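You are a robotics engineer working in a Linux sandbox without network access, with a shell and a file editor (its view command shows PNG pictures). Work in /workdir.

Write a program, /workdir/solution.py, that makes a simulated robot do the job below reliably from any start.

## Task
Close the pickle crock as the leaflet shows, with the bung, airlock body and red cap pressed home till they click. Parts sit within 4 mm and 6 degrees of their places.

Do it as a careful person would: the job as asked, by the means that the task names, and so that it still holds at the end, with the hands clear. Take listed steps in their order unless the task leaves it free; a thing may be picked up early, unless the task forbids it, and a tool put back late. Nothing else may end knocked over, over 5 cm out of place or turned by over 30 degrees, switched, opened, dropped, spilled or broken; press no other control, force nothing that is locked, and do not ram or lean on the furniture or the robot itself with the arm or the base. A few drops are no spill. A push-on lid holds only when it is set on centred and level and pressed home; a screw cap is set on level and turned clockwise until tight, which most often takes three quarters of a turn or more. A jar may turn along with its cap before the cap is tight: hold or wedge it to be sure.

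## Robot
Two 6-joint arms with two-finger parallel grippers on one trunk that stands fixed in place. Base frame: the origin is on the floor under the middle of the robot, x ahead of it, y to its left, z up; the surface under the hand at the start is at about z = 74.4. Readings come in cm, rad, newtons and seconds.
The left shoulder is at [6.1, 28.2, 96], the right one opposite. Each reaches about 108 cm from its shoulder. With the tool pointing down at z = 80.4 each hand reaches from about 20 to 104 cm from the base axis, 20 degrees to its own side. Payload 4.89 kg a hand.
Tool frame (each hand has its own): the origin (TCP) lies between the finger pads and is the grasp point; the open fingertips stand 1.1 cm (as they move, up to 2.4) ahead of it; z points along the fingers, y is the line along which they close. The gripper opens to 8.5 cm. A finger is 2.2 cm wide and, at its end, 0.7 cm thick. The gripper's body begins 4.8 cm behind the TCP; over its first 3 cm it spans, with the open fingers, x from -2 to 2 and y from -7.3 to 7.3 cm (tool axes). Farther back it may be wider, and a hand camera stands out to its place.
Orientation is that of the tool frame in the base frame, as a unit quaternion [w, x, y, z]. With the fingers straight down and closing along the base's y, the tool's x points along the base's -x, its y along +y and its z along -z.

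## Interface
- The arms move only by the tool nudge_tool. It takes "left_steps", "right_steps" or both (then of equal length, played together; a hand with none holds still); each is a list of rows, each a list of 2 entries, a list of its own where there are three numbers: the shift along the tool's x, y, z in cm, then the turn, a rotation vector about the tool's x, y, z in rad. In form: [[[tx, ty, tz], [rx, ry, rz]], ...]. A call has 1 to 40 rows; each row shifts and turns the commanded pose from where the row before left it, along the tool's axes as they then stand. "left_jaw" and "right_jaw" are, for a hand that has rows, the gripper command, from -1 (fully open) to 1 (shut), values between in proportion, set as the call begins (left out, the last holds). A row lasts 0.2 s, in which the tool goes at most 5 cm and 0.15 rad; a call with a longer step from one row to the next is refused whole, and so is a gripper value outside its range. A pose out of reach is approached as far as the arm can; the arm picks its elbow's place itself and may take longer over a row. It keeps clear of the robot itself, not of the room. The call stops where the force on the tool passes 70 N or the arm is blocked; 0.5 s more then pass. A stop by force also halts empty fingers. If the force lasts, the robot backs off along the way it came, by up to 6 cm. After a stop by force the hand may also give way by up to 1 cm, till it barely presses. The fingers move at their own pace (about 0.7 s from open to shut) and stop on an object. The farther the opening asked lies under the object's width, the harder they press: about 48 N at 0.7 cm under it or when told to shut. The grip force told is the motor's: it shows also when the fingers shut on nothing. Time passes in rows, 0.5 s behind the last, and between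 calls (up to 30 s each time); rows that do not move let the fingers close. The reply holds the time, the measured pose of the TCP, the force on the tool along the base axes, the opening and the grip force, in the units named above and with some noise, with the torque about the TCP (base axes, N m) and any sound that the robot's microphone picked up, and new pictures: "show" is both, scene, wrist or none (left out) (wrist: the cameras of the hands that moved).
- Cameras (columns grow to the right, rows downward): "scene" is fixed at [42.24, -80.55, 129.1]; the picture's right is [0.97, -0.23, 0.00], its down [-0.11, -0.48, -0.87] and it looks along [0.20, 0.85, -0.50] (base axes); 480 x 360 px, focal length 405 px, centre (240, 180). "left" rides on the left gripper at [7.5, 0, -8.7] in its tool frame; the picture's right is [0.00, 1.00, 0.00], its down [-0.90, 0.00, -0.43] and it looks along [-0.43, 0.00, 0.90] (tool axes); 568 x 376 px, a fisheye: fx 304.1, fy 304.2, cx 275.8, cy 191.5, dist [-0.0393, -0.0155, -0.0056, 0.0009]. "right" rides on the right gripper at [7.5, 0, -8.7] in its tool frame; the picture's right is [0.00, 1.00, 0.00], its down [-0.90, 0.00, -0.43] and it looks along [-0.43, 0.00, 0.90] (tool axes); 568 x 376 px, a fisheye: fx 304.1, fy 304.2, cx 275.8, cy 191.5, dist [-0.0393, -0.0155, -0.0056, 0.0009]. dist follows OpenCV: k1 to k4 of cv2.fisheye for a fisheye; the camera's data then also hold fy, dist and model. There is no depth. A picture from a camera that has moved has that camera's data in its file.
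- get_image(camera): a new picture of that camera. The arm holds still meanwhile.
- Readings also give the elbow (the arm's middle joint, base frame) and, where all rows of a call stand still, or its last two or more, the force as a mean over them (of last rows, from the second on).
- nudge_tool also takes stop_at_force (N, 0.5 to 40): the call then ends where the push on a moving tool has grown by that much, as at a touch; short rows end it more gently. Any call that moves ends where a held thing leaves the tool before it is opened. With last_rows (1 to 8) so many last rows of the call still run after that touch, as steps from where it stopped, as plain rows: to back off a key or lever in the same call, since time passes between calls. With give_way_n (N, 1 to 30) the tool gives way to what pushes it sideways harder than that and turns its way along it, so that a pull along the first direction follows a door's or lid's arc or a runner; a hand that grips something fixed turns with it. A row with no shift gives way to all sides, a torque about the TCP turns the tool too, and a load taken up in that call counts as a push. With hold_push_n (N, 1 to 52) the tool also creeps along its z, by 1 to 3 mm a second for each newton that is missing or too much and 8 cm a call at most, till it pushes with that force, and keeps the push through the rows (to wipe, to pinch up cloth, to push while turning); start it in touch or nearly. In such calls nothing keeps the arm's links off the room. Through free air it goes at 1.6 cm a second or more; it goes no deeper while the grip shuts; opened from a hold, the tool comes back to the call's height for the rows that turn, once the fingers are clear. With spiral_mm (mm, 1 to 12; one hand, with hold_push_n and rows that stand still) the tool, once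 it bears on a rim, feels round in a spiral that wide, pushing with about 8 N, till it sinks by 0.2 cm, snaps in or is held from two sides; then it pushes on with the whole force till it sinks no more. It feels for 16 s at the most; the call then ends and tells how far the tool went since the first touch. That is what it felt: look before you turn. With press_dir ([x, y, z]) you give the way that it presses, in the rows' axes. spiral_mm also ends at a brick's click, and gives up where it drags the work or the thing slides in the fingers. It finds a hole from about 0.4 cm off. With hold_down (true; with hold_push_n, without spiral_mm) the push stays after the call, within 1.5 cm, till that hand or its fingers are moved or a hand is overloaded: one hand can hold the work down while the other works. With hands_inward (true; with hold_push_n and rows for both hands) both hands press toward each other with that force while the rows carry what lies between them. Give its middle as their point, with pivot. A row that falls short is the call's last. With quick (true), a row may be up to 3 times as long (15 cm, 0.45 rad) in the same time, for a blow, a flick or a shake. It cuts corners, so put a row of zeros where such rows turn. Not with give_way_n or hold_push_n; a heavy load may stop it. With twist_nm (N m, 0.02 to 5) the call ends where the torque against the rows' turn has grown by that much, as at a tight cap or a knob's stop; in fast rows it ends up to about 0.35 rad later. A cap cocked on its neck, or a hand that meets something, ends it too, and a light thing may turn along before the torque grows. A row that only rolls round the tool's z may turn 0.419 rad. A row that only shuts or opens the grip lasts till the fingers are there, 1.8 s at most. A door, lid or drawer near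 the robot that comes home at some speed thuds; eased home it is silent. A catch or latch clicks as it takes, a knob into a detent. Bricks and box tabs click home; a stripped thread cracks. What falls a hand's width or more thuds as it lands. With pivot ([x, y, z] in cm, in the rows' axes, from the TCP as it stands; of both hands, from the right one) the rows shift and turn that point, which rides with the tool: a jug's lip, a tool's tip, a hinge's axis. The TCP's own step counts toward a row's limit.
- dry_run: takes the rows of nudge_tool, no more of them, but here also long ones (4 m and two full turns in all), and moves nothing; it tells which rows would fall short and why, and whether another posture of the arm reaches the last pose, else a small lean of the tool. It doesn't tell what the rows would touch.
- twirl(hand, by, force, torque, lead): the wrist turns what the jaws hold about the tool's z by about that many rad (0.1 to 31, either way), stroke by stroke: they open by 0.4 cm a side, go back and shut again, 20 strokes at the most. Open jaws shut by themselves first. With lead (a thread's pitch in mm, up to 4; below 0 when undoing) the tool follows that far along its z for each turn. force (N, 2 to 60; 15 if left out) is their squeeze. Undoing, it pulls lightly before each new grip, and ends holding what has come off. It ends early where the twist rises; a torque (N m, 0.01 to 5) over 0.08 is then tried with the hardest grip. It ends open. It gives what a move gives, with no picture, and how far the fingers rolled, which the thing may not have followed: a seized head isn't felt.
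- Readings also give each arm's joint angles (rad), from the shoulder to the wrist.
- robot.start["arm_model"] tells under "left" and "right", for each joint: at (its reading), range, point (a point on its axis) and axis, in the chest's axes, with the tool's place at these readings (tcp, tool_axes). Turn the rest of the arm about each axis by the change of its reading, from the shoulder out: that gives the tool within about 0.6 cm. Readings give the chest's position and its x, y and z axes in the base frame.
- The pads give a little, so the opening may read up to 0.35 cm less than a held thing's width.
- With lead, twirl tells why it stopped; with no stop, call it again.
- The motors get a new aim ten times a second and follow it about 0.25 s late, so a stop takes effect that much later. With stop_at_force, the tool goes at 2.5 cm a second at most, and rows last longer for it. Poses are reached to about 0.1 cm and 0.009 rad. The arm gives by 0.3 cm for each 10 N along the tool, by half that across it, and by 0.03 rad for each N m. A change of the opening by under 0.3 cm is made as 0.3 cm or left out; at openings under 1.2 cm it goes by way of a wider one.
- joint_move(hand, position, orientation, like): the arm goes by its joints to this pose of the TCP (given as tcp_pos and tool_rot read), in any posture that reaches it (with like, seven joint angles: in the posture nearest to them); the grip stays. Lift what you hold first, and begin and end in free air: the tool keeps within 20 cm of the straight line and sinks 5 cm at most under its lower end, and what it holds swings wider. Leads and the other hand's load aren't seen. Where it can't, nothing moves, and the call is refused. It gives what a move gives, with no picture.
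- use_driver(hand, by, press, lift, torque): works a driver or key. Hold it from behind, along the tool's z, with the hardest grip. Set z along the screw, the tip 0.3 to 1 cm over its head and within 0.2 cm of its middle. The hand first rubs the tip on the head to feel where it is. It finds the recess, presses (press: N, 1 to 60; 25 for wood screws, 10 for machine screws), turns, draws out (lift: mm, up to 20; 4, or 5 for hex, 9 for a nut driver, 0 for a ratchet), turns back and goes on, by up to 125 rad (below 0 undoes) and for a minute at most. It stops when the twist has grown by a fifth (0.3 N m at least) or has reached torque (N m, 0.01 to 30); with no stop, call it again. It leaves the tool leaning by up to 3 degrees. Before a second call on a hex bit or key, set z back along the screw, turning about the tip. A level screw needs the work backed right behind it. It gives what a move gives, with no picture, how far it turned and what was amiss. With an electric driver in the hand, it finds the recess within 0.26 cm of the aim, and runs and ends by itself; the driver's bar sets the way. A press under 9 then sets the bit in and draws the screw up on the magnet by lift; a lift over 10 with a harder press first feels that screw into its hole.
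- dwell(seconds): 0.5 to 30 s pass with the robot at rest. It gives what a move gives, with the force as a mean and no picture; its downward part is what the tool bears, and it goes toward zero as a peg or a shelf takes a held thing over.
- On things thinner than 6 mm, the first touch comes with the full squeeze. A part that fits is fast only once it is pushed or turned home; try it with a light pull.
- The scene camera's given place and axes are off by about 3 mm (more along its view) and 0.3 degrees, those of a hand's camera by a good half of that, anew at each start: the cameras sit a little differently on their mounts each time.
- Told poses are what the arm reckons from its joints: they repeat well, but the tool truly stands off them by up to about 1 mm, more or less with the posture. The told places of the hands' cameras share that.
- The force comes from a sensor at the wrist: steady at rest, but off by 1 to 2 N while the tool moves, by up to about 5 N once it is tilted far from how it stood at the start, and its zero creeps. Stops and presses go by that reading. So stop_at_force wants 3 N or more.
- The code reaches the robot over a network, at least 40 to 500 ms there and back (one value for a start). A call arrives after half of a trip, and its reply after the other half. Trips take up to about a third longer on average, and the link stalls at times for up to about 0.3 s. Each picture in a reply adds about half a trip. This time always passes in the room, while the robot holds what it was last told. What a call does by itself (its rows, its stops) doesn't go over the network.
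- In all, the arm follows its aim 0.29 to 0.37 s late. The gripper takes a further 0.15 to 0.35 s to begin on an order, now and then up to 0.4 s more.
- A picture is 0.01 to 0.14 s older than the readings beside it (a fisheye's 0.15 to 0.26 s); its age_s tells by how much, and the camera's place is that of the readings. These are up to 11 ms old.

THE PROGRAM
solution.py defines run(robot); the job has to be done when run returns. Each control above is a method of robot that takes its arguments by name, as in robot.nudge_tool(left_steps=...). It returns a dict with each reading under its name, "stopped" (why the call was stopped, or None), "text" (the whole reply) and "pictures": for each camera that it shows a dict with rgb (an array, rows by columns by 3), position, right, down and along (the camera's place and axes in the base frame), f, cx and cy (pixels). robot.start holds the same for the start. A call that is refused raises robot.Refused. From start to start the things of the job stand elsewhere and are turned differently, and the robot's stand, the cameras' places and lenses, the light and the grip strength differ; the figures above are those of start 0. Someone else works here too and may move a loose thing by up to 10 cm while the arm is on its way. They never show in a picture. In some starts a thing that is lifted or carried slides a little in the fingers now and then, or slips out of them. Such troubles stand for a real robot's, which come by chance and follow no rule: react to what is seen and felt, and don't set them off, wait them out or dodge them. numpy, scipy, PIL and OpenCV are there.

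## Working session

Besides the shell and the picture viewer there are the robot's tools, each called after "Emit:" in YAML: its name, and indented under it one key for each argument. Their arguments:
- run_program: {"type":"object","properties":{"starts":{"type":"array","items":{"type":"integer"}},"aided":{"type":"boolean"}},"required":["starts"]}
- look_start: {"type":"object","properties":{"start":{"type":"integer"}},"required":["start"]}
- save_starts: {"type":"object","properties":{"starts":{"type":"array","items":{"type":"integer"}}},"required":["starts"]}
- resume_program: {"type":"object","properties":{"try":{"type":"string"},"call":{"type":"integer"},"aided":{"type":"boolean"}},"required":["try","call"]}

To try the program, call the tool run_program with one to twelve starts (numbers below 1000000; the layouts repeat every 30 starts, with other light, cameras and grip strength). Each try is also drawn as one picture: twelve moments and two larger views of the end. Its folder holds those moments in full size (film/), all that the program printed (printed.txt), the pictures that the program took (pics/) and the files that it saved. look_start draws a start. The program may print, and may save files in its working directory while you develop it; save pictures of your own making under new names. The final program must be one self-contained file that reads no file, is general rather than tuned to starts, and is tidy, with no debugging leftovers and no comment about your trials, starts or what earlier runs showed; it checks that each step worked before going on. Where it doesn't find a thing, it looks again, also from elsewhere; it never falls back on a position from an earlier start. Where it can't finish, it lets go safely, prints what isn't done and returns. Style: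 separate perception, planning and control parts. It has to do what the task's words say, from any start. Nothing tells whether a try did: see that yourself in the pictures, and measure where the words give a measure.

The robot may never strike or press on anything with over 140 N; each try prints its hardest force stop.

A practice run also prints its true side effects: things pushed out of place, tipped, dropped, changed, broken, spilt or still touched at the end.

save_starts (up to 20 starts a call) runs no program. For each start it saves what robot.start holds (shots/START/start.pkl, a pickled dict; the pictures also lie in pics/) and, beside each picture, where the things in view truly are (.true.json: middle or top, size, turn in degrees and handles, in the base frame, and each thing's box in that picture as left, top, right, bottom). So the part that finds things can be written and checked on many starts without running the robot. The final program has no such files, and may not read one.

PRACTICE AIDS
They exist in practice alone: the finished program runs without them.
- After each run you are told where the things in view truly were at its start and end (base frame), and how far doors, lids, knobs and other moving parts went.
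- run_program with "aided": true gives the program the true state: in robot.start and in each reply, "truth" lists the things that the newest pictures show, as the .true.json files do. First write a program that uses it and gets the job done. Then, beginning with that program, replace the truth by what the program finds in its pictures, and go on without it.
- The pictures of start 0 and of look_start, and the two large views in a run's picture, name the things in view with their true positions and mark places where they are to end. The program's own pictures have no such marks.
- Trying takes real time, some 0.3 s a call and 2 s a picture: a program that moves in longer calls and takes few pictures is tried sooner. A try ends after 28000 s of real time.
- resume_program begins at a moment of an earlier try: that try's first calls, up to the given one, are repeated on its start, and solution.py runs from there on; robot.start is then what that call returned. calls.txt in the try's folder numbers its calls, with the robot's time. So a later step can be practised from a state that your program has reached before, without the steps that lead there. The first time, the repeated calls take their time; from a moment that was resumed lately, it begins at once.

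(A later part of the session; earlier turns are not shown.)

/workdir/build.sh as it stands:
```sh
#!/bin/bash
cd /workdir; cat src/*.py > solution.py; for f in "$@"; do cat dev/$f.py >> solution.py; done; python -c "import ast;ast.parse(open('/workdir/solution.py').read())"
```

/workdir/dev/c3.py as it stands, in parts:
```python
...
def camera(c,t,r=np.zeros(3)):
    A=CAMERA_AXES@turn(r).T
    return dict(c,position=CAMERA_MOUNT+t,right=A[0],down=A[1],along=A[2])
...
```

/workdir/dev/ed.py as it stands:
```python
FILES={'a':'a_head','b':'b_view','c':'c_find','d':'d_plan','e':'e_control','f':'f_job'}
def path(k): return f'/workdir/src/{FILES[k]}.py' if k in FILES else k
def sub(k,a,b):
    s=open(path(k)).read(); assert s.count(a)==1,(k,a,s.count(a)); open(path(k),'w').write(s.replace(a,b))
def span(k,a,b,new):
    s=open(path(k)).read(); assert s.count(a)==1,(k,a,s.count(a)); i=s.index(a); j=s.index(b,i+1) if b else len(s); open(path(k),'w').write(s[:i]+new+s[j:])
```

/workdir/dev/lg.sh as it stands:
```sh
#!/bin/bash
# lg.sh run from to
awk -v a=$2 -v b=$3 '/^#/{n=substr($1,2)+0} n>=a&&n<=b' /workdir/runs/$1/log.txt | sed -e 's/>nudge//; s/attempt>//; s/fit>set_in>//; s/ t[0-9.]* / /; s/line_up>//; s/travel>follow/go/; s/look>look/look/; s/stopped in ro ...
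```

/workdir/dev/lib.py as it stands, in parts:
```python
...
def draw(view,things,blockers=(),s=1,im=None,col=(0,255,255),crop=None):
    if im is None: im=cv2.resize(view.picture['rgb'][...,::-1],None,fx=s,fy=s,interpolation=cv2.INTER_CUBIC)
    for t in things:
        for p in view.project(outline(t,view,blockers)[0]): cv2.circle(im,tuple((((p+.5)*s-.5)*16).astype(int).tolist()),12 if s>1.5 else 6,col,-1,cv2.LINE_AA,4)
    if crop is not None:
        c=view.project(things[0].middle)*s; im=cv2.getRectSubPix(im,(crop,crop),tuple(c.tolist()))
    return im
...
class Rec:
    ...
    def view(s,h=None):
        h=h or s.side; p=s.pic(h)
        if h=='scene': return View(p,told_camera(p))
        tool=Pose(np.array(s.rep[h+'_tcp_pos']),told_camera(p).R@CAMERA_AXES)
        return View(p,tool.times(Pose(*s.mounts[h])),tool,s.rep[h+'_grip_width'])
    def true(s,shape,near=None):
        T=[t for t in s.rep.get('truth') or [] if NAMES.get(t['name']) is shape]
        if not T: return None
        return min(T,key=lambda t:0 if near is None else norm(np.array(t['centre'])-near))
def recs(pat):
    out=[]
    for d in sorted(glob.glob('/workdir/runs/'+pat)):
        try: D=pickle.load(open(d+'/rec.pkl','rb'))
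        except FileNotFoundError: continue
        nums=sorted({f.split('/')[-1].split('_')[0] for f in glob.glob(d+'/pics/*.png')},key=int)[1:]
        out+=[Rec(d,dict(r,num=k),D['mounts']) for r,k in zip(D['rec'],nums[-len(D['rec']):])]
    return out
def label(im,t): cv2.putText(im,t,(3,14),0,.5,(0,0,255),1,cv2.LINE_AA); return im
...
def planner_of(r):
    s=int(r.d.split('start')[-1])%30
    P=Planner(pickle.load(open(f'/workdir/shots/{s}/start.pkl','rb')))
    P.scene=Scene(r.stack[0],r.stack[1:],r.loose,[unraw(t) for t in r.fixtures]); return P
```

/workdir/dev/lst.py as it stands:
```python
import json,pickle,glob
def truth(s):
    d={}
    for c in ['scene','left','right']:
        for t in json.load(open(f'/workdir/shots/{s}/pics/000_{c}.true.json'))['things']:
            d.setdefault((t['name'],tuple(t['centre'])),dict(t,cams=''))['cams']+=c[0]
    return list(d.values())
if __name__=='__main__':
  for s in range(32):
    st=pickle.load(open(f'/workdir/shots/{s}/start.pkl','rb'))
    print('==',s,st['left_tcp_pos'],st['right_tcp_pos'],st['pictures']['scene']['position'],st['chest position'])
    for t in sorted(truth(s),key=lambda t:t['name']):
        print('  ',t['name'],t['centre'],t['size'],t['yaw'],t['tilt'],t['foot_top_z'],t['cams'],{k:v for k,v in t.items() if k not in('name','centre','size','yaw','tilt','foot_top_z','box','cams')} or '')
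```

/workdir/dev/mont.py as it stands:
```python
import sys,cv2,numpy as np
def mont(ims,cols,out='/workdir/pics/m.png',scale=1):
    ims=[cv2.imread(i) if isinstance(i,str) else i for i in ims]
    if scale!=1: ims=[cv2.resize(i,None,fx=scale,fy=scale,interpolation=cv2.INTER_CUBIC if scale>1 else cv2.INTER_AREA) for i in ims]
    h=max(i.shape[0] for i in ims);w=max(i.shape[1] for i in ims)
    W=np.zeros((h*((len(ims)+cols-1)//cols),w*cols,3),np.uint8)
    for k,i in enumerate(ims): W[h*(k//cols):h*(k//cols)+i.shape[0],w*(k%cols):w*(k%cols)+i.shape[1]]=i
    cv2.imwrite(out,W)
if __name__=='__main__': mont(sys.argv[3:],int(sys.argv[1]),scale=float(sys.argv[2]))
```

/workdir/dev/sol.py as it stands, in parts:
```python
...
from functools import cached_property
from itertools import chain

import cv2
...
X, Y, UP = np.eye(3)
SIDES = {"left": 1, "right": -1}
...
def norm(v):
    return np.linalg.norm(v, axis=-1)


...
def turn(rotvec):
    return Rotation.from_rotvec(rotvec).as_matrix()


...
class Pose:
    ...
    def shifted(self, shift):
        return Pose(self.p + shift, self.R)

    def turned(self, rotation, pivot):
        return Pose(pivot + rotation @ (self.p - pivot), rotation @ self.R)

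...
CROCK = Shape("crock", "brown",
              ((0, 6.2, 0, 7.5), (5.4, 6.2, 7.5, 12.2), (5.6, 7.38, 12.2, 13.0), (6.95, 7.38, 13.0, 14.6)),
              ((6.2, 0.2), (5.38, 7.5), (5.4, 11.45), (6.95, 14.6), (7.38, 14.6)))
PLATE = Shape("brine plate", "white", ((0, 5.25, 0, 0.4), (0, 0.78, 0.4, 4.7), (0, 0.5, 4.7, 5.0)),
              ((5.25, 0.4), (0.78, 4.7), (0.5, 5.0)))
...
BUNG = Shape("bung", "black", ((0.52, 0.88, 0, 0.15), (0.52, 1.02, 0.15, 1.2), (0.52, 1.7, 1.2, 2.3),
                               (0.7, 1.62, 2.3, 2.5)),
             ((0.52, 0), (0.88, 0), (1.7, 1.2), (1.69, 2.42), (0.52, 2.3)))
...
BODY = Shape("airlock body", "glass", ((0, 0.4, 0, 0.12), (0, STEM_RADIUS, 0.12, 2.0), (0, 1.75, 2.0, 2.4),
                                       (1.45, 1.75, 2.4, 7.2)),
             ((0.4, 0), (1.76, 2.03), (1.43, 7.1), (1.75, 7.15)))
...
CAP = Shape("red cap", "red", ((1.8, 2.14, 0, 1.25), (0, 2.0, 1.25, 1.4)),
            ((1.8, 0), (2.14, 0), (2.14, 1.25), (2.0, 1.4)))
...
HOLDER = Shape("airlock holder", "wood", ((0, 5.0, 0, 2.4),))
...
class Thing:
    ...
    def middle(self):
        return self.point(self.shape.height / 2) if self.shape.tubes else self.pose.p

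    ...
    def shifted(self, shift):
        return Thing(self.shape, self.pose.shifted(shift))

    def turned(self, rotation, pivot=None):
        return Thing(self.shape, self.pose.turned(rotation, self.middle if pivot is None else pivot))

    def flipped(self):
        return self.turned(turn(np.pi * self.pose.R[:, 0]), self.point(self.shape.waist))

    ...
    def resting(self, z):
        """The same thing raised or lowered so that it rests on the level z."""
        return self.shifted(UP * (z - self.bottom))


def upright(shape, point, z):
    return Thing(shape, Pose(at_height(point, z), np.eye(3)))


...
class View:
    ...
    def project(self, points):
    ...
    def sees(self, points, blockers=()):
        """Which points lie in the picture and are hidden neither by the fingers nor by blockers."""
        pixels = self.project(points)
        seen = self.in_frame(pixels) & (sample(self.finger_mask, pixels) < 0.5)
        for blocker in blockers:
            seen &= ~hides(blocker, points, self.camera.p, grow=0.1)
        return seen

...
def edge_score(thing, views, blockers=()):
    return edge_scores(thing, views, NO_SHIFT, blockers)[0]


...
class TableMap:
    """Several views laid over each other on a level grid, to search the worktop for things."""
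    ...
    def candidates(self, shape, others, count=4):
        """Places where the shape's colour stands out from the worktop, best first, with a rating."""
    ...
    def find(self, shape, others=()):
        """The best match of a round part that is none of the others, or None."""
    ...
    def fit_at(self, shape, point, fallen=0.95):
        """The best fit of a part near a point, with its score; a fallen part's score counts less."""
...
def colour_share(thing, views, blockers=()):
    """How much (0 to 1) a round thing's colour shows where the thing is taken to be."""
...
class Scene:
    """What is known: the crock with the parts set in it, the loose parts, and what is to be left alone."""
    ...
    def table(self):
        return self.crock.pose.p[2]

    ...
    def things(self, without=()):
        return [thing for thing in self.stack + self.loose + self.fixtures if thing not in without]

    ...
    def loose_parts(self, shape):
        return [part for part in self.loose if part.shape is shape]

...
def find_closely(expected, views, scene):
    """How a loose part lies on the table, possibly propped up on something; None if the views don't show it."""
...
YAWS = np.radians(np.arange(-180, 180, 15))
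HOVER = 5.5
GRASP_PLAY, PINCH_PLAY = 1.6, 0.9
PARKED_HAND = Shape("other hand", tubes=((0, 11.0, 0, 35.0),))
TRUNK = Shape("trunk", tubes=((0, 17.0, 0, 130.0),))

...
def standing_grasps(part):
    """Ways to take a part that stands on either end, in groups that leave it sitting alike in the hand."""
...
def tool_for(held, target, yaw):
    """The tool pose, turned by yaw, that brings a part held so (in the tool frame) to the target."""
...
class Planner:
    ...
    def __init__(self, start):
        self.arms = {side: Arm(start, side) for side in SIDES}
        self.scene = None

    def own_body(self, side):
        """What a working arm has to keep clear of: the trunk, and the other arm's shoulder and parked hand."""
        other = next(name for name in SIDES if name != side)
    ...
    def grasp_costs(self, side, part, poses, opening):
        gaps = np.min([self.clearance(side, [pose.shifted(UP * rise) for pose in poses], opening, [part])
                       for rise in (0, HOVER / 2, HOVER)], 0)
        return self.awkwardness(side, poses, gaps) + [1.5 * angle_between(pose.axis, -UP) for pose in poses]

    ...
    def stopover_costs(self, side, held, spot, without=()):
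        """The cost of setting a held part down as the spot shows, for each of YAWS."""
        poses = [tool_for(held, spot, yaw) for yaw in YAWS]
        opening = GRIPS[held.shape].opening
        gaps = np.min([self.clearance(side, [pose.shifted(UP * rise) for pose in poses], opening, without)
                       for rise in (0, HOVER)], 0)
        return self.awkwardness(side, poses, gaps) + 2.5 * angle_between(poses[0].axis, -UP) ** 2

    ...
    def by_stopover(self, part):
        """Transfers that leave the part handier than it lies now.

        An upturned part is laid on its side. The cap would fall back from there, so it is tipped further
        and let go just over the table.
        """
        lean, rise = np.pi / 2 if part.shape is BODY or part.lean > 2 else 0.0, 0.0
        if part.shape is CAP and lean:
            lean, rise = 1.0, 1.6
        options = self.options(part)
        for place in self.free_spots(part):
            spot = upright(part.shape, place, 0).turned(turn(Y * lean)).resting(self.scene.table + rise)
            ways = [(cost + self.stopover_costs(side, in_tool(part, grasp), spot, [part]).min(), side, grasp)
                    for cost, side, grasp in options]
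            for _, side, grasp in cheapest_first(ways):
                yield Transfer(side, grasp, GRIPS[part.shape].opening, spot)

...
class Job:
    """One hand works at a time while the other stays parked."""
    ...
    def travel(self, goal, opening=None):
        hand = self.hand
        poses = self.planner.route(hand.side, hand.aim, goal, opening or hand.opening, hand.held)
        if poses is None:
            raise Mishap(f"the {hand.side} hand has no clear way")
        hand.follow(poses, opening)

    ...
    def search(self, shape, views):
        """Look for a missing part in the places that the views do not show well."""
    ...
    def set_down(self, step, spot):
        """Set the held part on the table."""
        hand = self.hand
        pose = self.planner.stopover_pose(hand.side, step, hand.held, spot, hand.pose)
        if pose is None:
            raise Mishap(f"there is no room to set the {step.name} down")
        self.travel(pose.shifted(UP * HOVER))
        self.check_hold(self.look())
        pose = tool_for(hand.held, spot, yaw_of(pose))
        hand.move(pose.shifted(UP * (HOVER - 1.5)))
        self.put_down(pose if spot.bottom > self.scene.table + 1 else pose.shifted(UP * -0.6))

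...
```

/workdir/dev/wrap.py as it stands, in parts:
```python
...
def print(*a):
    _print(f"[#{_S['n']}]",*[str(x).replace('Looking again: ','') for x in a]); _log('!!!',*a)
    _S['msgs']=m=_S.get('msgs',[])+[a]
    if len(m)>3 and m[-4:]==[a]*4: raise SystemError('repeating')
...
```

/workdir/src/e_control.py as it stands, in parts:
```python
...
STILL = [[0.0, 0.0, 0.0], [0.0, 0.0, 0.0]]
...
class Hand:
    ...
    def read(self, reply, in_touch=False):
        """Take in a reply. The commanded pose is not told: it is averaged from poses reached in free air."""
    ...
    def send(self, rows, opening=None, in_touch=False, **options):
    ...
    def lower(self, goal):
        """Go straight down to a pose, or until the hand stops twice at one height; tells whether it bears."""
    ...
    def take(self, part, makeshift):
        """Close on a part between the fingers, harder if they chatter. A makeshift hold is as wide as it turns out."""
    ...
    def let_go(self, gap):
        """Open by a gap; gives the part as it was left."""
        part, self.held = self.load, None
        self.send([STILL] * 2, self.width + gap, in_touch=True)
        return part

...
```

Emit:
run_program:
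  starts: [8,9,12,21,34,35]
  aided: true

```text
start 8: the program ran to its end; ended at 1019 s after 270 calls; force stops 0; side effects: none; picture: runs/023_start8/film.png
truly, at the start (base frame, cm): pickle crock middle [74.0, -11.5, 81.1], turned 6.0 degrees; brine plate middle [62.6, 14.6, 76.3], turned -54.0 degrees; crock weight middle [58.9, -2.1, 74.6], turned -18.0 degrees; crock weight middle [81.0, 29.1, 74.6], turned -142.0 degrees; crock gasket middle [83.3, 11.8, 74.2], turned -87.0 degrees; crock lid middle [88.3, -44.5, 75.2], turned -31.0 degrees; airlock float middle [57.1, -10.2, 75.4], turned 56.0 degrees; rubber bung middle [71.6, -51.9, 75.0], turned -30.0 degrees; airlock body middle [87.3, -26.8, 75.5], turned -57.0 degrees; airlock cap middle [49.6, -18.3, 74.5], turned -151.0 degrees; airlock holder middle [71.2, -39.8, 75.0], turned -97.0 degrees
truly, at the end (base frame, cm): pickle crock middle [74.0, -11.5, 81.1], turned 6.0 degrees; crock lid middle [74.1, -11.4, 89.1], turned 0.0 degrees; airlock float middle [57.1, -10.2, 75.4], turned 56.0 degrees; rubber bung middle [72.3, -40.3, 77.4], turned -18.0 degrees; airlock body middle [87.3, -26.8, 75.5], turned -57.0 degrees; airlock cap middle [49.6, -18.3, 74.5], turned -151.0 degrees; crock leaflet middle [108.9, -13.3, 87.1], turned -97.0 degrees
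[#12] INJECT drop plate
[#14] the brine plate slipped out of the fingers.
[#50] INJECT askew weight
[#57] the weight slipped out of the fingers.
[#84] INJECT drop gasket
[#86] the gasket slipped out of the fingers.
[#113] INJECT drop bung
[#115] the bung slipped out of the fingers.
[#130] neither hand can take the bung where it lies.
[#144] neither hand can take the bung where it lies.
[#161] the bung is no longer where it was seen.
[#176] neither hand can take the bung where it lies.
[#196] the bung is not to be seen.
[#213] the bung is no longer where it was seen.
[#228] neither hand can take the bung where it lies.
[#242] neither hand can take the bung where it lies.
[#256] neither hand can take the bung where it lies.
[#270] neither hand can take the bung where it lies.
GAVE UP

start 9: the program ran to its end; ended at 1217 s after 483 calls; force stops 0; side effects: none; picture: runs/023_start9/film.png
truly, at the start (base frame, cm): pickle crock middle [71.6, 3.4, 81.2], turned 176.0 degrees; brine plate middle [49.8, 11.9, 76.4], turned 47.0 degrees; crock weight middle [49.9, 34.2, 74.8], turned 5.0 degrees; crock weight middle [77.9, 42.5, 74.8], turned 109.0 degrees; crock gasket middle [80.6, 20.8, 74.4], turned -86.0 degrees; crock lid middle [84.6, -14.5, 75.4], turned -88.0 degrees; airlock float middle [62.9, -25.7, 75.5], turned 79.0 degrees; rubber bung middle [83.8, 6.4, 75.2], turned 156.0 degrees; airlock body middle [54.4, -29.2, 75.7], turned 52.0 degrees; airlock cap middle [54.4, -0.4, 74.6], turned -46.0 degrees; airlock holder middle [72.5, -26.4, 75.1], turned -90.0 degrees
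truly, at the end (base frame, cm): pickle crock middle [71.6, 3.4, 81.2], turned 176.0 degrees; crock lid middle [71.5, 3.5, 89.3], turned -73.0 degrees; airlock float middle [71.5, 3.5, 94.9], turned 31.0 degrees; rubber bung middle [71.5, 3.5, 90.8], turned -175.0 degrees; airlock body middle [71.5, 3.5, 93.7], turned -44.0 degrees; airlock cap middle [44.5, -5.0, 74.6], turned 172.0 degrees
[#59] INJECT drop gasket
[#61] the gasket slipped out of the fingers.
[#151] INJECT askew float
[#157] the float slipped out of the fingers.
[#169] the fingers did not get hold of the float.
[#261] INJECT drop cap
[#263] the red cap slipped out of the fingers.
[#483] Not done: red cap.

start 12: the program ran to its end; ended at 794 s after 325 calls; force stops 0; side effects: none; picture: runs/023_start12/film.png
truly, at the start (base frame, cm): pickle crock middle [83.5, -18.2, 80.4], turned 78.0 degrees; brine plate middle [51.9, 11.4, 75.6], turned 36.0 degrees; crock weight middle [78.4, 18.7, 74.0], turned 166.0 degrees; crock weight middle [94.9, 13.9, 74.0], turned -125.0 degrees; crock gasket middle [78.9, 1.8, 73.6], turned -80.0 degrees; crock lid middle [81.5, -35.1, 74.6], turned -105.0 degrees; airlock float middle [70.5, -22.5, 74.7], turned -68.0 degrees; rubber bung middle [56.2, -25.7, 74.4], turned -177.0 degrees; airlock body middle [70.3, -12.2, 74.9], turned -45.0 degrees; airlock cap middle [44.2, -37.1, 73.8], turned 156.0 degrees; airlock holder middle [66.7, -44.3, 74.3], turned -105.0 degrees
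truly, at the end (base frame, cm): pickle crock middle [83.5, -18.1, 80.4], turned 78.0 degrees; crock lid middle [83.6, -18.1, 88.5], turned -90.0 degrees; airlock float middle [83.8, -18.0, 94.0], turned -102.0 degrees; rubber bung middle [83.7, -18.1, 90.0], turned -162.0 degrees; airlock body middle [83.7, -18.1, 92.8], turned -150.0 degrees; airlock cap middle [83.7, -18.1, 96.3], turned 153.0 degrees
[#65] the fingers did not get hold of the weight.
[#208] INJECT askew float
[#214] the float slipped out of the fingers.
[#257] INJECT drop cap
[#259] the red cap slipped out of the fingers.
[#325] The crock is closed.

start 21: the program ran to its end; ended at 549 s after 233 calls; force stops 0; side effects: none; picture: runs/023_start21/film.png
truly, at the start (base frame, cm): pickle crock middle [74.9, 10.6, 81.2], turned -105.0 degrees; brine plate middle [68.6, 28.7, 76.4], turned -121.0 degrees; crock weight middle [52.6, 30.8, 74.7], turned 20.0 degrees; crock weight middle [95.4, 40.8, 74.7], turned 43.0 degrees; crock gasket middle [85.1, 27.3, 74.3], turned -93.0 degrees; crock lid middle [84.3, -10.1, 75.3], turned -30.0 degrees; airlock float middle [57.3, -25.5, 75.5], turned 115.0 degrees; rubber bung middle [70.7, -12.0, 75.1], turned -46.0 degrees; airlock body middle [63.0, -18.7, 75.6], turned 67.0 degrees; airlock cap middle [49.4, -0.5, 74.6], turned 104.0 degrees; airlock holder middle [71.7, -22.7, 75.1], turned -95.0 degrees
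truly, at the end (base frame, cm): pickle crock middle [74.9, 10.6, 81.2], turned -105.0 degrees; crock gasket middle [74.9, 10.8, 87.3], turned -108.0 degrees; crock lid middle [75.0, 10.7, 89.2], turned -15.0 degrees; airlock float middle [74.9, 10.7, 94.8], turned 166.0 degrees; rubber bung middle [75.0, 10.7, 90.7], turned -31.0 degrees; airlock body middle [75.0, 10.7, 93.6], turned -137.0 degrees; airlock cap middle [75.1, 10.7, 97.0], turned 122.0 degrees
[#137] INJECT askew float
[#143] the float slipped out of the fingers.
[#154] the fingers did not get hold of the float.
[#197] INJECT drop cap
[#199] the red cap slipped out of the fingers.
[#233] The crock is closed.

start 34: the program ran to its end; ended at 336 s after 86 calls; force stops 0; side effects: none; picture: runs/023_start34/film.png
truly, at the start (base frame, cm): pickle crock middle [66.9, -12.2, 81.5], turned -99.0 degrees; brine plate middle [58.9, 7.5, 76.7], turned 16.0 degrees; crock weight middle [89.8, 15.1, 75.0], turned 67.0 degrees; crock weight middle [67.0, 19.8, 75.0], turned 14.0 degrees; crock gasket middle [88.4, 1.5, 74.6], turned -101.0 degrees; crock lid middle [82.0, -46.2, 75.6], turned -5.0 degrees; airlock float middle [52.2, -12.5, 75.8], turned -23.0 degrees; rubber bung middle [55.0, -40.0, 75.4], turned 24.0 degrees; airlock body middle [77.4, -25.4, 75.9], turned 179.0 degrees; airlock cap middle [58.0, -25.9, 74.9], turned -18.0 degrees; airlock holder middle [68.0, -45.0, 75.4], turned -99.0 degrees
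truly, at the end (base frame, cm): pickle crock middle [66.9, -12.2, 81.5], turned -99.0 degrees; brine plate middle [61.0, 15.2, 76.3], turned 5.0 degrees; crock weight middle [89.8, 15.1, 75.0], turned 67.0 degrees; crock weight middle [67.0, 19.8, 75.0], turned 14.0 degrees; crock gasket middle [88.4, 1.5, 74.6], turned -101.0 degrees; crock lid middle [82.0, -46.2, 75.6], turned -5.0 degrees; airlock float middle [52.2, -12.5, 75.8], turned -23.0 degrees; rubber bung middle [55.0, -40.0, 75.4], turned 24.0 degrees; airlock body middle [77.4, -25.4, 75.9], turned 179.0 degrees; airlock cap middle [58.0, -25.9, 74.9], turned -18.0 degrees
[#11] INJECT drop plate
[#13] the brine plate slipped out of the fingers.
[#32] the brine plate is not to be seen.
[#50] the brine plate is not to be seen.
[#68] the brine plate is not to be seen.
[#86] the brine plate is not to be seen.
GAVE UP

start 35: the program ran to its end; ended at 709 s after 289 calls; force stops 0; side effects: none; picture: runs/023_start35/film.png
truly, at the start (base frame, cm): pickle crock middle [66.2, -10.8, 81.4], turned 107.0 degrees; brine plate middle [67.1, 14.9, 76.6], turned -49.0 degrees; crock weight middle [58.0, 27.8, 74.9], turned 64.0 degrees; crock weight middle [70.0, 43.8, 74.9], turned 165.0 degrees; crock gasket middle [85.7, 27.6, 74.5], turned 25.0 degrees; crock lid middle [89.9, -15.3, 75.5], turned -79.0 degrees; airlock float middle [79.9, 14.0, 75.7], turned 107.0 degrees; rubber bung middle [62.0, -23.9, 75.3], turned 102.0 degrees; airlock body middle [92.7, -30.5, 75.9], turned 62.0 degrees; airlock cap middle [68.7, -42.8, 74.8], turned 116.0 degrees
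truly, at the end (base frame, cm): pickle crock middle [66.2, -10.8, 81.4], turned 107.0 degrees; crock lid middle [66.3, -10.8, 89.4], turned -79.0 degrees; airlock float middle [66.3, -10.8, 95.0], turned 89.0 degrees; rubber bung middle [66.3, -10.8, 90.9], turned 88.0 degrees; airlock body middle [66.3, -10.8, 93.8], turned -9.0 degrees; airlock cap middle [66.3, -10.8, 97.2], turned -84.0 degrees
[#11] INJECT drop plate
[#13] the brine plate slipped out of the fingers.
[#81] INJECT drop gasket
[#83] the gasket slipped out of the fingers.
[#149] INJECT askew body
[#155] the airlock body slipped out of the fingers.
[#204] INJECT askew float
[#210] the float slipped out of the fingers.
[#237] INJECT drop cap
[#239] the red cap slipped out of the fingers.
[#289] The crock is closed.
```

```bash
cd /workdir/dev; ./lg.sh 023_start9 264 345 130 | grep -v "^#"| grep -v read_scene; cat > /tmp/p.py <<'E'
from lib import *
ims=[]
for d,sh,ns in (('023_start8',BUNG,(128,130)),('023_start34',PLATE,(20,21,22))):
  for r in recs(d):
    if r.n in ns and r.true(sh):
        t=r.true(sh); c=np.array(t['centre']); v=r.view(); print(r.n,t['centre'],t['tilt'],t['size'],t['foot_top_z'])
        s=norm(v.camera.p-c)/12
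        ims.append(label(cv2.getRectSubPix(draw(v,[],s=s),(400,400),tuple((v.project(c)*s).tolist())),str(r.n)))
mont(ims,4)
E
./py
```

```text
 near crock@[71.58 3.35 81.13] lean0 ERR[-0.02 -0.05 -0.07] tt0 moved[ 0.04 -0.11 0. ] sc0.45
 on_crock None 
 astray None
 closely red cap@[53.41 -4.79 74.53] lean180 ERR[ 0.01 0.01 -0.07] tt180 sc0.47
 near red cap@[53.47 -4.74 74.53] lean180 ERR[ 0.07 0.06 -0.07] tt180 moved[0.06 0.05 0. ] sc0.47
 in_hand red cap@[51.46 -6.59 83.06] lean57 ERR[-0.14 0.11 -0.04] tt57 moved[-0.02 -0. -0.01] sc0.45
 closely red cap@[46.78 -5.58 74.53] lean180 ERR[-0.02 0.02 -0.07] tt180 sc0.56
 near red cap@[46.88 -5.52 74.53] lean180 ERR[ 0.08 0.08 -0.07] tt180 moved[0.1 0.06 0. ] sc0.44
 in_hand red cap@[48.98 -6.63 83.08] lean57 ERR[-0.12 0.07 -0.02] tt57 moved[-0.05 -0.01 -0.03] sc0.46
 closely red cap@[43.9 -6.74 74.53] lean180 ERR[-0. -0.04 -0.07] tt180 sc0.55
 near red cap@[43.96 -6.69 74.53] lean180 ERR[ 0.06 0.01 -0.07] tt180 moved[0.06 0.05 0. ] sc0.43
 in_hand red cap@[48.97 -6.71 83.03] lean57 ERR[-0.03 0.09 0.03] tt57 moved[-0.06 -0.02 -0.04] sc0.46
 closely red cap@[46.49 -3.88 74.53] lean180 ERR[-0.01 0.02 -0.07] tt180 sc0.53
 near red cap@[46.57 -3.84 74.53] lean180 ERR[ 0.07 0.06 -0.07] tt180 moved[0.09 0.04 0. ] sc0.46
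 in_hand red cap@[48.89 -4.15 83.02] lean57 ERR[-0.11 0.05 0.02] tt57 moved[-0.02 -0. -0.01] sc0.44
 closely red cap@[46.4 -1.1 74.53] lean180 ERR[ 0. 0. -0.07] tt180 sc0.49
 near red cap@[46.48 -1.04 74.53] lean180 ERR[ 0.08 0.06 -0.07] tt180 moved[0.08 0.06 0. ] sc0.47
128 [72.3, -40.3, 77.4] 0 [3.4, 3.4, 2.5] [76.2, 78.7]
130 [72.3, -40.3, 77.4] 0 [3.4, 3.4, 2.5] [76.2, 78.7]
20 [61.0, 15.2, 76.3] 136 [10.5, 10.5, 5.0] [69.6, 83.0]
21 [61.0, 15.2, 76.3] 136 [10.5, 10.5, 5.0] [69.6, 83.0]
22 [61.0, 15.2, 76.3] 136 [10.5, 10.5, 5.0] [69.6, 83.0]
```

View /workdir/pics/m.png

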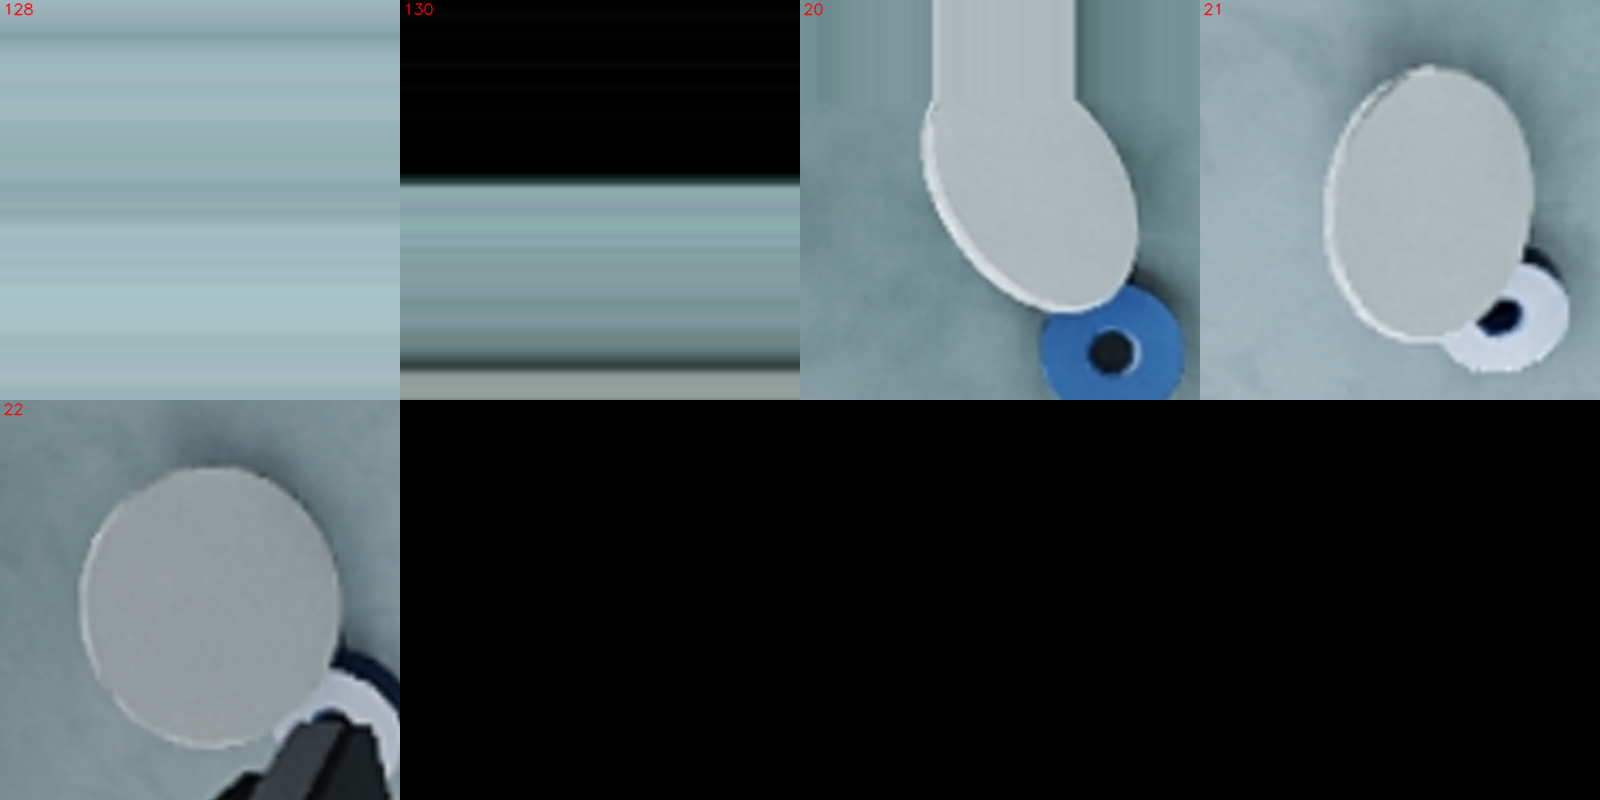

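```bash
cd /workdir/runs; grep -h "closely red cap\|in_hand red cap.*lean[1-9][0-9]" 02[23]_start{26,12,21,35}/log.txt 020_start24/log.txt 018*/log.txt 2>/dev/null | cut -c1-110 | awk '{$1=$1};1' | sed 's/ERR.*\]//' | head -40
```

```text
find_closely red cap@[53.41 -8.29 74.49] lean180  truetilt180 sc0.50
find_in_hand red cap@[54.61 -9.06 82.95] lean57 
find_closely red cap@[57.81 -9.42 74.49] lean0  truetilt0 sc0.43
find_closely red cap@[ 70.19 -26.16 73.78] lean180  truetilt180 sc0.49
find_in_hand red cap@[ 61.01 -18. 82.14] lean57  truetilt57 moved[-0.14 -0. 0.
find_closely red cap@[ 57.31 -16.56 73.78] lean180  truetilt180 sc0.54
find_in_hand red cap@[ 56.06 -15.55 82.32] lean57  truetilt57 moved[-0.02 -0. -0.
find_closely red cap@[ 57.06 -13.6 73.78] lean0  truetilt0 sc0.46
find_closely red cap@[49.23 -0.84 74.47] lean0  truetilt0 sc0.53
find_closely red cap@[ 58.28 -48.62 74.73] lean180  truetilt180 sc0.49
find_in_hand red cap@[ 53.61 -25.71 83.24] lean57  truetilt57 moved[-0.01 -0. -0.
find_closely red cap@[ 56.2 -24.64 74.73] lean0  truetilt0 sc0.49
find_closely red cap@[ 71.53 -31.58 75.04] lean180  truetilt180 sc0.49
find_in_hand red cap@[ 66.15 -14.36 83.53] lean57  truetilt57 moved[-0.01 0. -0.
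find_closely red cap@[ 67.24 -16.64 75.04] lean0  truetilt0 sc0.46
find_closely red cap@[ 56.23 -28.55 74.15] lean0  truetilt0 sc0.44
```

```bash
cd /workdir; wc -l src/*.py | tail -1; tail -3 solution.py | cut -c1-200; ls runs | tail -3; cd dev; ./lg.sh 023_start9 279 300 150 | grep -v "look n2\|>go"
```

```text
 1999 total
Hand.press_home=_p
SALT=2
FAULTS={'plate':['drop','none'],'weight':['askew','none'],'gasket':['drop','none'],'bung':['drop','none'],'cap':['drop'],'float':['askew','none'],'body':['askew','none']}
023_start35
023_start8
023_start9
 near red cap@[53.47 -4.74 74.53] lean180 ERR[ 0.07 0.06 -0.07] tt180 moved[0.06 0.05 0. ] sc0.47
#281 r pick>move n2 [52.15, -5.5, 80.35] F [-0.7, -0.1, -1.4] w 5.92 0.1 
#282 r pick>lower n12 [52.15, -5.51, 76.27] F [-0.5, 0.1, -1.6] w 5.92 0.1 
#283 r pick>take n4 [52.15, -5.51, 76.29] F [-0.4, 0.1, -1.4] w 4.28 50.1 
#284 r pick>rise n6 [52.15, -5.52, 81.75] F [-0.7, 0.0, -1.9] w 4.28 50.0 
 in_hand red cap@[51.46 -6.59 83.06] lean57 ERR[-0.14 0.11 -0.04] tt57 moved[-0.02 -0. -0.01] sc0.45
#287 r set_down>move n1 [53.67, -7.19, 81.93] F [0.1, 2.4, -0.3] w 4.28 50.5 
#288 r set_down>put_down>lower n12 [53.68, -7.18, 77.94] F [0.3, 1.9, -0.6] w 4.28 50.0 
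#289 r set_down>put_down>let_go n2 [53.68, -7.18, 77.94] F [0.2, 2.0, -0.6] w 5.96 0.2 
#290 r set_down>put_down>rise n6 [53.68, -7.19, 83.41] F [0.1, 2.1, -1.4] w 5.96 0.0 
 closely red cap@[46.78 -5.58 74.53] lean180 ERR[-0.02 0.02 -0.07] tt180 sc0.56
 near red cap@[46.88 -5.52 74.53] lean180 ERR[ 0.08 0.08 -0.07] tt180 moved[0.1 0.06 0. ] sc0.44
#297 r pick>move n2 [45.54, -6.27, 80.33] F [-0.6, 0.3, -1.4] w 5.92 0.1 
#298 r pick>lower n12 [45.54, -6.3, 76.35] F [-0.4, 0.1, -1.8] w 5.92 0.1 
#299 r pick>take n4 [45.53, -6.31, 76.36] F [-0.6, 0.0, -1.2] w 4.2 48.8 
#300 r pick>rise n6 [45.51, -6.32, 81.85] F [-0.4, 0.1, -1.9] w 4.2 49.0 
```

```bash
cd /workdir/runs; python - <<'E'
import glob,re
# real (not injected) losses while carrying: which part, from what height, and how it was found lying afterwards
for f in sorted(glob.glob('0*/log.txt')):
    L=open(f).read().split('\n')
    for i,l in enumerate(L):
        if 'slipped out' in l and not any('INJECT' in x for x in L[max(0,i-14):i]):
            prev=[x for x in L[:i] if x.startswith('#')][-1]
            z=re.search(r'\[[-\d.]+, [-\d.]+, ([-\d.]+)\]',prev).group(1)
            name=re.search(r'the (.*) slipped',l).group(1)
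            nx=[x for x in L[i:i+45] if name+'@' in x and 'truetilt' in x]
            print(f[:11],prev.split()[0],name,'z',z,re.search(r'truetilt\d+',nx[0]).group(0) if nx else '?')
E
```

```text
009_start0/ #39 weight z 82.33 truetilt0
009_start0/ #84 lid z 83.21 truetilt0
009_start4/ #11 brine plate z 84.02 truetilt0
010_start0/ #134 float z 104.32 truetilt180
010_start4/ #11 brine plate z 83.97 truetilt0
010_start4/ #70 gasket z 95.93 truetilt0
012_start10 #107 bung z 99.3 truetilt0
012_start7/ #56 gasket z 81.84 truetilt0
012_start8/ #58 gasket z 81.93 truetilt0
013_start19 #58 weight z 81.21 truetilt0
013_start19 #104 weight z 79.76 truetilt0
013_start22 #114 bung z 97.18 ?
014_start22 #43 weight z 82.56 truetilt0
014_start22 #60 weight z 94.27 truetilt0
014_start29 #28 weight z 95.46 truetilt0
014_start29 #80 gasket z 82.32 truetilt0
014_start4/ #43 weight z 81.31 truetilt0
016_start0/ #21 brine plate z 94.29 truetilt0
016_start0/ #31 weight z 82.51 truetilt0
017_start20 #59 gasket z 81.23 truetilt0
017_start7/ #193 float z 83.44 truetilt89
018_start4/ #55 weight z 81.37 truetilt0
020_start19 #89 lid z 95.18 truetilt0
020_start24 #12 brine plate z 98.11 truetilt0
020_start24 #131 bung z 83.53 truetilt0
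020_start24 #147 bung z 80.48 truetilt0
020_start24 #180 bung z 81.76 truetilt0
020_start24 #255 red cap z 105.18 truetilt180
022_start25 #123 airlock body z 97.59 truetilt90
022_start26 #187 red cap z 105.09 truetilt180
```

```bash
cd /workdir/dev; cat > capx.py <<'E'


def run(robot):
    import pickle
    np.set_printoptions(suppress=True, precision=2)
    j=Job(robot); h=j.hand=j.hands['right']; table=73.83; P=j.planner
    j.scene=P.scene=Scene(upright(CROCK,[71.6,3.4],table),[upright(BODY,[71.6,3.4],table+16.1)],[],[])
    def cap():
        t=[t for t in h.send([STILL]*3,in_touch=True,show='wrist')['truth'] if t['name']=='airlock cap'] or [t for t in h.send([STILL],in_touch=True,show='scene')['truth'] if t['name']=='airlock cap']
        c=upright(CAP,t[0]['centre'],table)
        return (c.flipped().resting(table) if t[0]['tilt']>90 else c),t[0]['tilt']
    def tip(c,lean,gap,extra=0):
        poses=standing_grasps(c)[6]; g=poses[P.grasp_costs('right',c,poses,5.9).argmin()]
        j.travel(g.shifted(UP*3),5.9); h.lower(g); h.take(c,False); h.rise(4)
        for rise in np.arange(0,12,.2):
            spot=upright(CAP,[55,-22],0).turned(turn(Y*np.radians(lean))).resting(table+rise)
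            costs=P.stopover_costs('right',h.held,spot)
            if np.isfinite(costs.min()): break
        p=tool_for(h.held,spot,YAWS[costs.argmin()]).shifted(UP*extra)
        j.travel(p.shifted(UP*2)); b=h.lower(p); h.let_go(gap); h.rise(6)
        return rise+extra,b
    c,t=cap()
    for lean,gap in ((57,1.6),(57,4),(48,1.6),(40,1.6),(40,4),(30,1.6)):
        out=[]
        for k in range(5):
            for _ in range(3):
                if t<170: tip(c,120,1.6); c,t=cap()
            r=tip(c,lean,gap); c,t=cap(); out.append(f'{t}/{norm(c.middle[:2]-[55,-22]):.0f}')
        print(lean,gap,f'rise {r[0]:.1f}',r[1],*out)
E
cd ..; ./build.sh capx
```

```text
(no output)
```

Emit:
resume_program:
  try: "023_start9"
  call: 290
  aided: true

```text
start 9: the program ran to its end; ended at 1966 s after 499 calls; force stops 0; side effects: none; picture: runs/024_start9/film.png
truly, at the start (base frame, cm): pickle crock middle [71.6, 3.4, 81.2], turned 176.0 degrees; brine plate middle [49.8, 11.9, 76.4], turned 47.0 degrees; crock weight middle [49.9, 34.2, 74.8], turned 5.0 degrees; crock weight middle [77.9, 42.5, 74.8], turned 109.0 degrees; crock gasket middle [80.6, 20.8, 74.4], turned -86.0 degrees; crock lid middle [84.6, -14.5, 75.4], turned -88.0 degrees; airlock float middle [62.9, -25.7, 75.5], turned 79.0 degrees; rubber bung middle [83.8, 6.4, 75.2], turned 156.0 degrees; airlock body middle [54.4, -29.2, 75.7], turned 52.0 degrees; airlock cap middle [54.4, -0.4, 74.6], turned -46.0 degrees; airlock holder middle [72.5, -26.4, 75.1], turned -90.0 degrees
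truly, at the end (base frame, cm): pickle crock middle [71.6, 3.4, 81.2], turned 176.0 degrees; brine plate middle [71.5, 3.3, 83.9], turned 47.0 degrees; crock weight middle [71.5, 3.2, 82.8], turned -26.0 degrees; crock weight middle [71.4, 3.2, 84.5], turned 79.0 degrees; crock gasket middle [71.5, 3.3, 87.4], turned -100.0 degrees; crock lid middle [71.5, 3.5, 89.3], turned -73.0 degrees; airlock float middle [71.5, 3.5, 94.9], turned 31.0 degrees; rubber bung middle [71.5, 3.5, 90.8], turned -175.0 degrees; airlock body middle [71.5, 3.5, 93.7], turned -44.0 degrees; airlock cap middle [62.4, -21.5, 74.6], turned 62.0 degrees; airlock holder middle [72.6, -26.5, 75.1], turned -91.0 degrees
57 1.6 rise 0.6 False 0/2 0/2 0/2 0/2 0/2
57 4 rise 0.6 False 0/2 0/2 0/3 180/5 0/2
48 1.6 rise 2.8 False 0/3 180/5 0/2 0/3 0/3
40 1.6 rise 4.8 False 0/4 0/5 0/3 0/3 0/4
40 4 rise 4.8 False 0/4 0/3 0/5 0/3 0/2
30 1.6 rise 8.2 False 180/8 180/6 180/7 180/7 180/7
```

```bash
cd /workdir/dev; cat > /tmp/p.py <<'E'
from ed import *
sub('a','import chain\n','import chain, cycle\n')
sub('d','''GRASP_PLAY, PINCH_PLAY = 1.6, 0.9
''','''GRASP_PLAY, PINCH_PLAY = 1.6, 0.9
CAP_RELEASES = ((1.0, 0.7), (0.7, 4.9))  # lean and height at which an upturned cap is let go to right it
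''')
sub('d','''        self.scene = None

    def own_body''','''        self.scene = None
        self.cap_releases = cycle(CAP_RELEASES)

    def own_body''')
sub('d','''        and let go just over the table.
''','''        and let go over the table, differently from try to try.
''')
sub('d','lean, rise = 1.0, 1.6','lean, rise = next(self.cap_releases)')
sub('f','spot.bottom > self.scene.table + 1 else','spot.bottom > self.scene.table + 0.3 else')
E
./py; ./lg.sh 023_start8 120 230 420 | grep -v "^#" | grep -v "crock@\|None$" | sed 's/read_scene.*float[^;]*;//; s/body.*aflet[^;]*;//' | head -24
```

```text
  bung[109.2 9.2]L90;  older[ 71.2 -40. ]
 closely bung@[100.17 -33.6 75.18] lean57 ERR[27.87 6.7 -2.22] tt0 sc0.37
!!! Looking again: neither hand can take the bung where it lies.
 on_crock None 
  bung[109.2 9.2]L90;  older[ 71.2 -40. ]
 closely bung@[100.26 -33.71 75.18] lean57 ERR[27.96 6.59 -2.22] tt0 sc0.38
!!! Looking again: neither hand can take the bung where it lies.
 on_crock None 
  bung[111. 9.]L90;  older[ 71.2 -40. ]
 closely bung@[102.26 -42.56 75.18] lean57 ERR[29.96 -2.26 -2.22] tt0 sc0.24
 near None expected bung@[102.26 -42.56 75.18] lean57 ERR[29.96 -2.26 -2.22] tt0
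!!! Looking again: the bung is no longer where it was seen.
 on_crock None 
  bung[109.5 9.2]L90;  older[ 71.2 -40. ]
 closely bung@[100.34 -34.23 75.18] lean57 ERR[28.04 6.07 -2.22] tt0 sc0.37
!!! Looking again: neither hand can take the bung where it lies.
 on_crock None 
   older[ 71.2 -40. ]
!!! Looking again: the bung is not to be seen.
 on_crock None 
  bung[110.8 9. ]L90;  older[ 71.2 -40. ]
 closely bung@[102.47 -43.24 74.99] lean70 ERR[30.17 -2.94 -2.41] tt0 sc0.36
 near None expected bung@[102.47 -43.24 74.99] lean70 ERR[30.17 -2.94 -2.41] tt0
!!! Looking again: the bung is no longer where it was seen.
```

```bash
cd /workdir/dev; cat > /tmp/p.py <<'E'
from lib import *
A=recs('023_start8'); S=[r for r in A if 121<=r.n<=125 and 'survey' in r.who]
V=[r.view(h) for h in SIDES for r in S]; I=[r for r in A if r.n in(128,130,127,129) and 'inspect' in r.who]
sc=planner_of(I[0]).scene; b=sc.loose_parts(BUNG)[0]; ims=[]
print(edge_score(b,V),colour_share(b,V))
for v in sorted(V,key=lambda v:norm(v.camera.p-b.middle))[:6]:
    if v.sees(b.middle[None]).all() and len(ims)<2: ims.append(draw(v,[b],s=3,crop=300))
W=[r.view() for r in I]; g=find_closely(b,W,sc); print(edge_score(g,W),colour_share(g,W))
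ims+=[draw(v,[g],s=3,crop=300) for v in W]
ch=TableMap(V,sc.table,sc.stack); oth=[t for t in sc.things() if t.shape is not HOLDER]
print(ch.candidates(BUNG,oth)); f=ch.find(BUNG,oth); print(f and (f.middle,f.lean,edge_score(f,V),colour_share(f,V)))
ch=TableMap(V,sc.table+2.4,sc.stack); f,s=ch.fit_at(BUNG,np.array([71.2,-40,sc.table+2.4])); print(f.middle,f.lean,s,colour_share(f,V))
mont(ims,4)
E
./py
```

```text
0.28592183284038475 0.21080981992088468
0.3748150224222741 0.5609365955724851
[(array([ 73.2  , -41.6  ,  73.721]), np.float32(0.29281408)), (array([105.2  , -35.2  ,  73.721]), np.float32(0.16278842)), (array([112.   ,   9.6  ,  73.721]), np.float32(0.11692212)), (array([56.   , -8.4  , 73.721]), np.float32(0.09346504))]
(array([ 72.774, -40.624,  74.971]), 0.0, np.float64(0.2065255444537185), np.float64(0.5926433683773832))
[ 72.26  -40.57   77.371] 0.0 0.44299234961981865 0.9775347866224645
```

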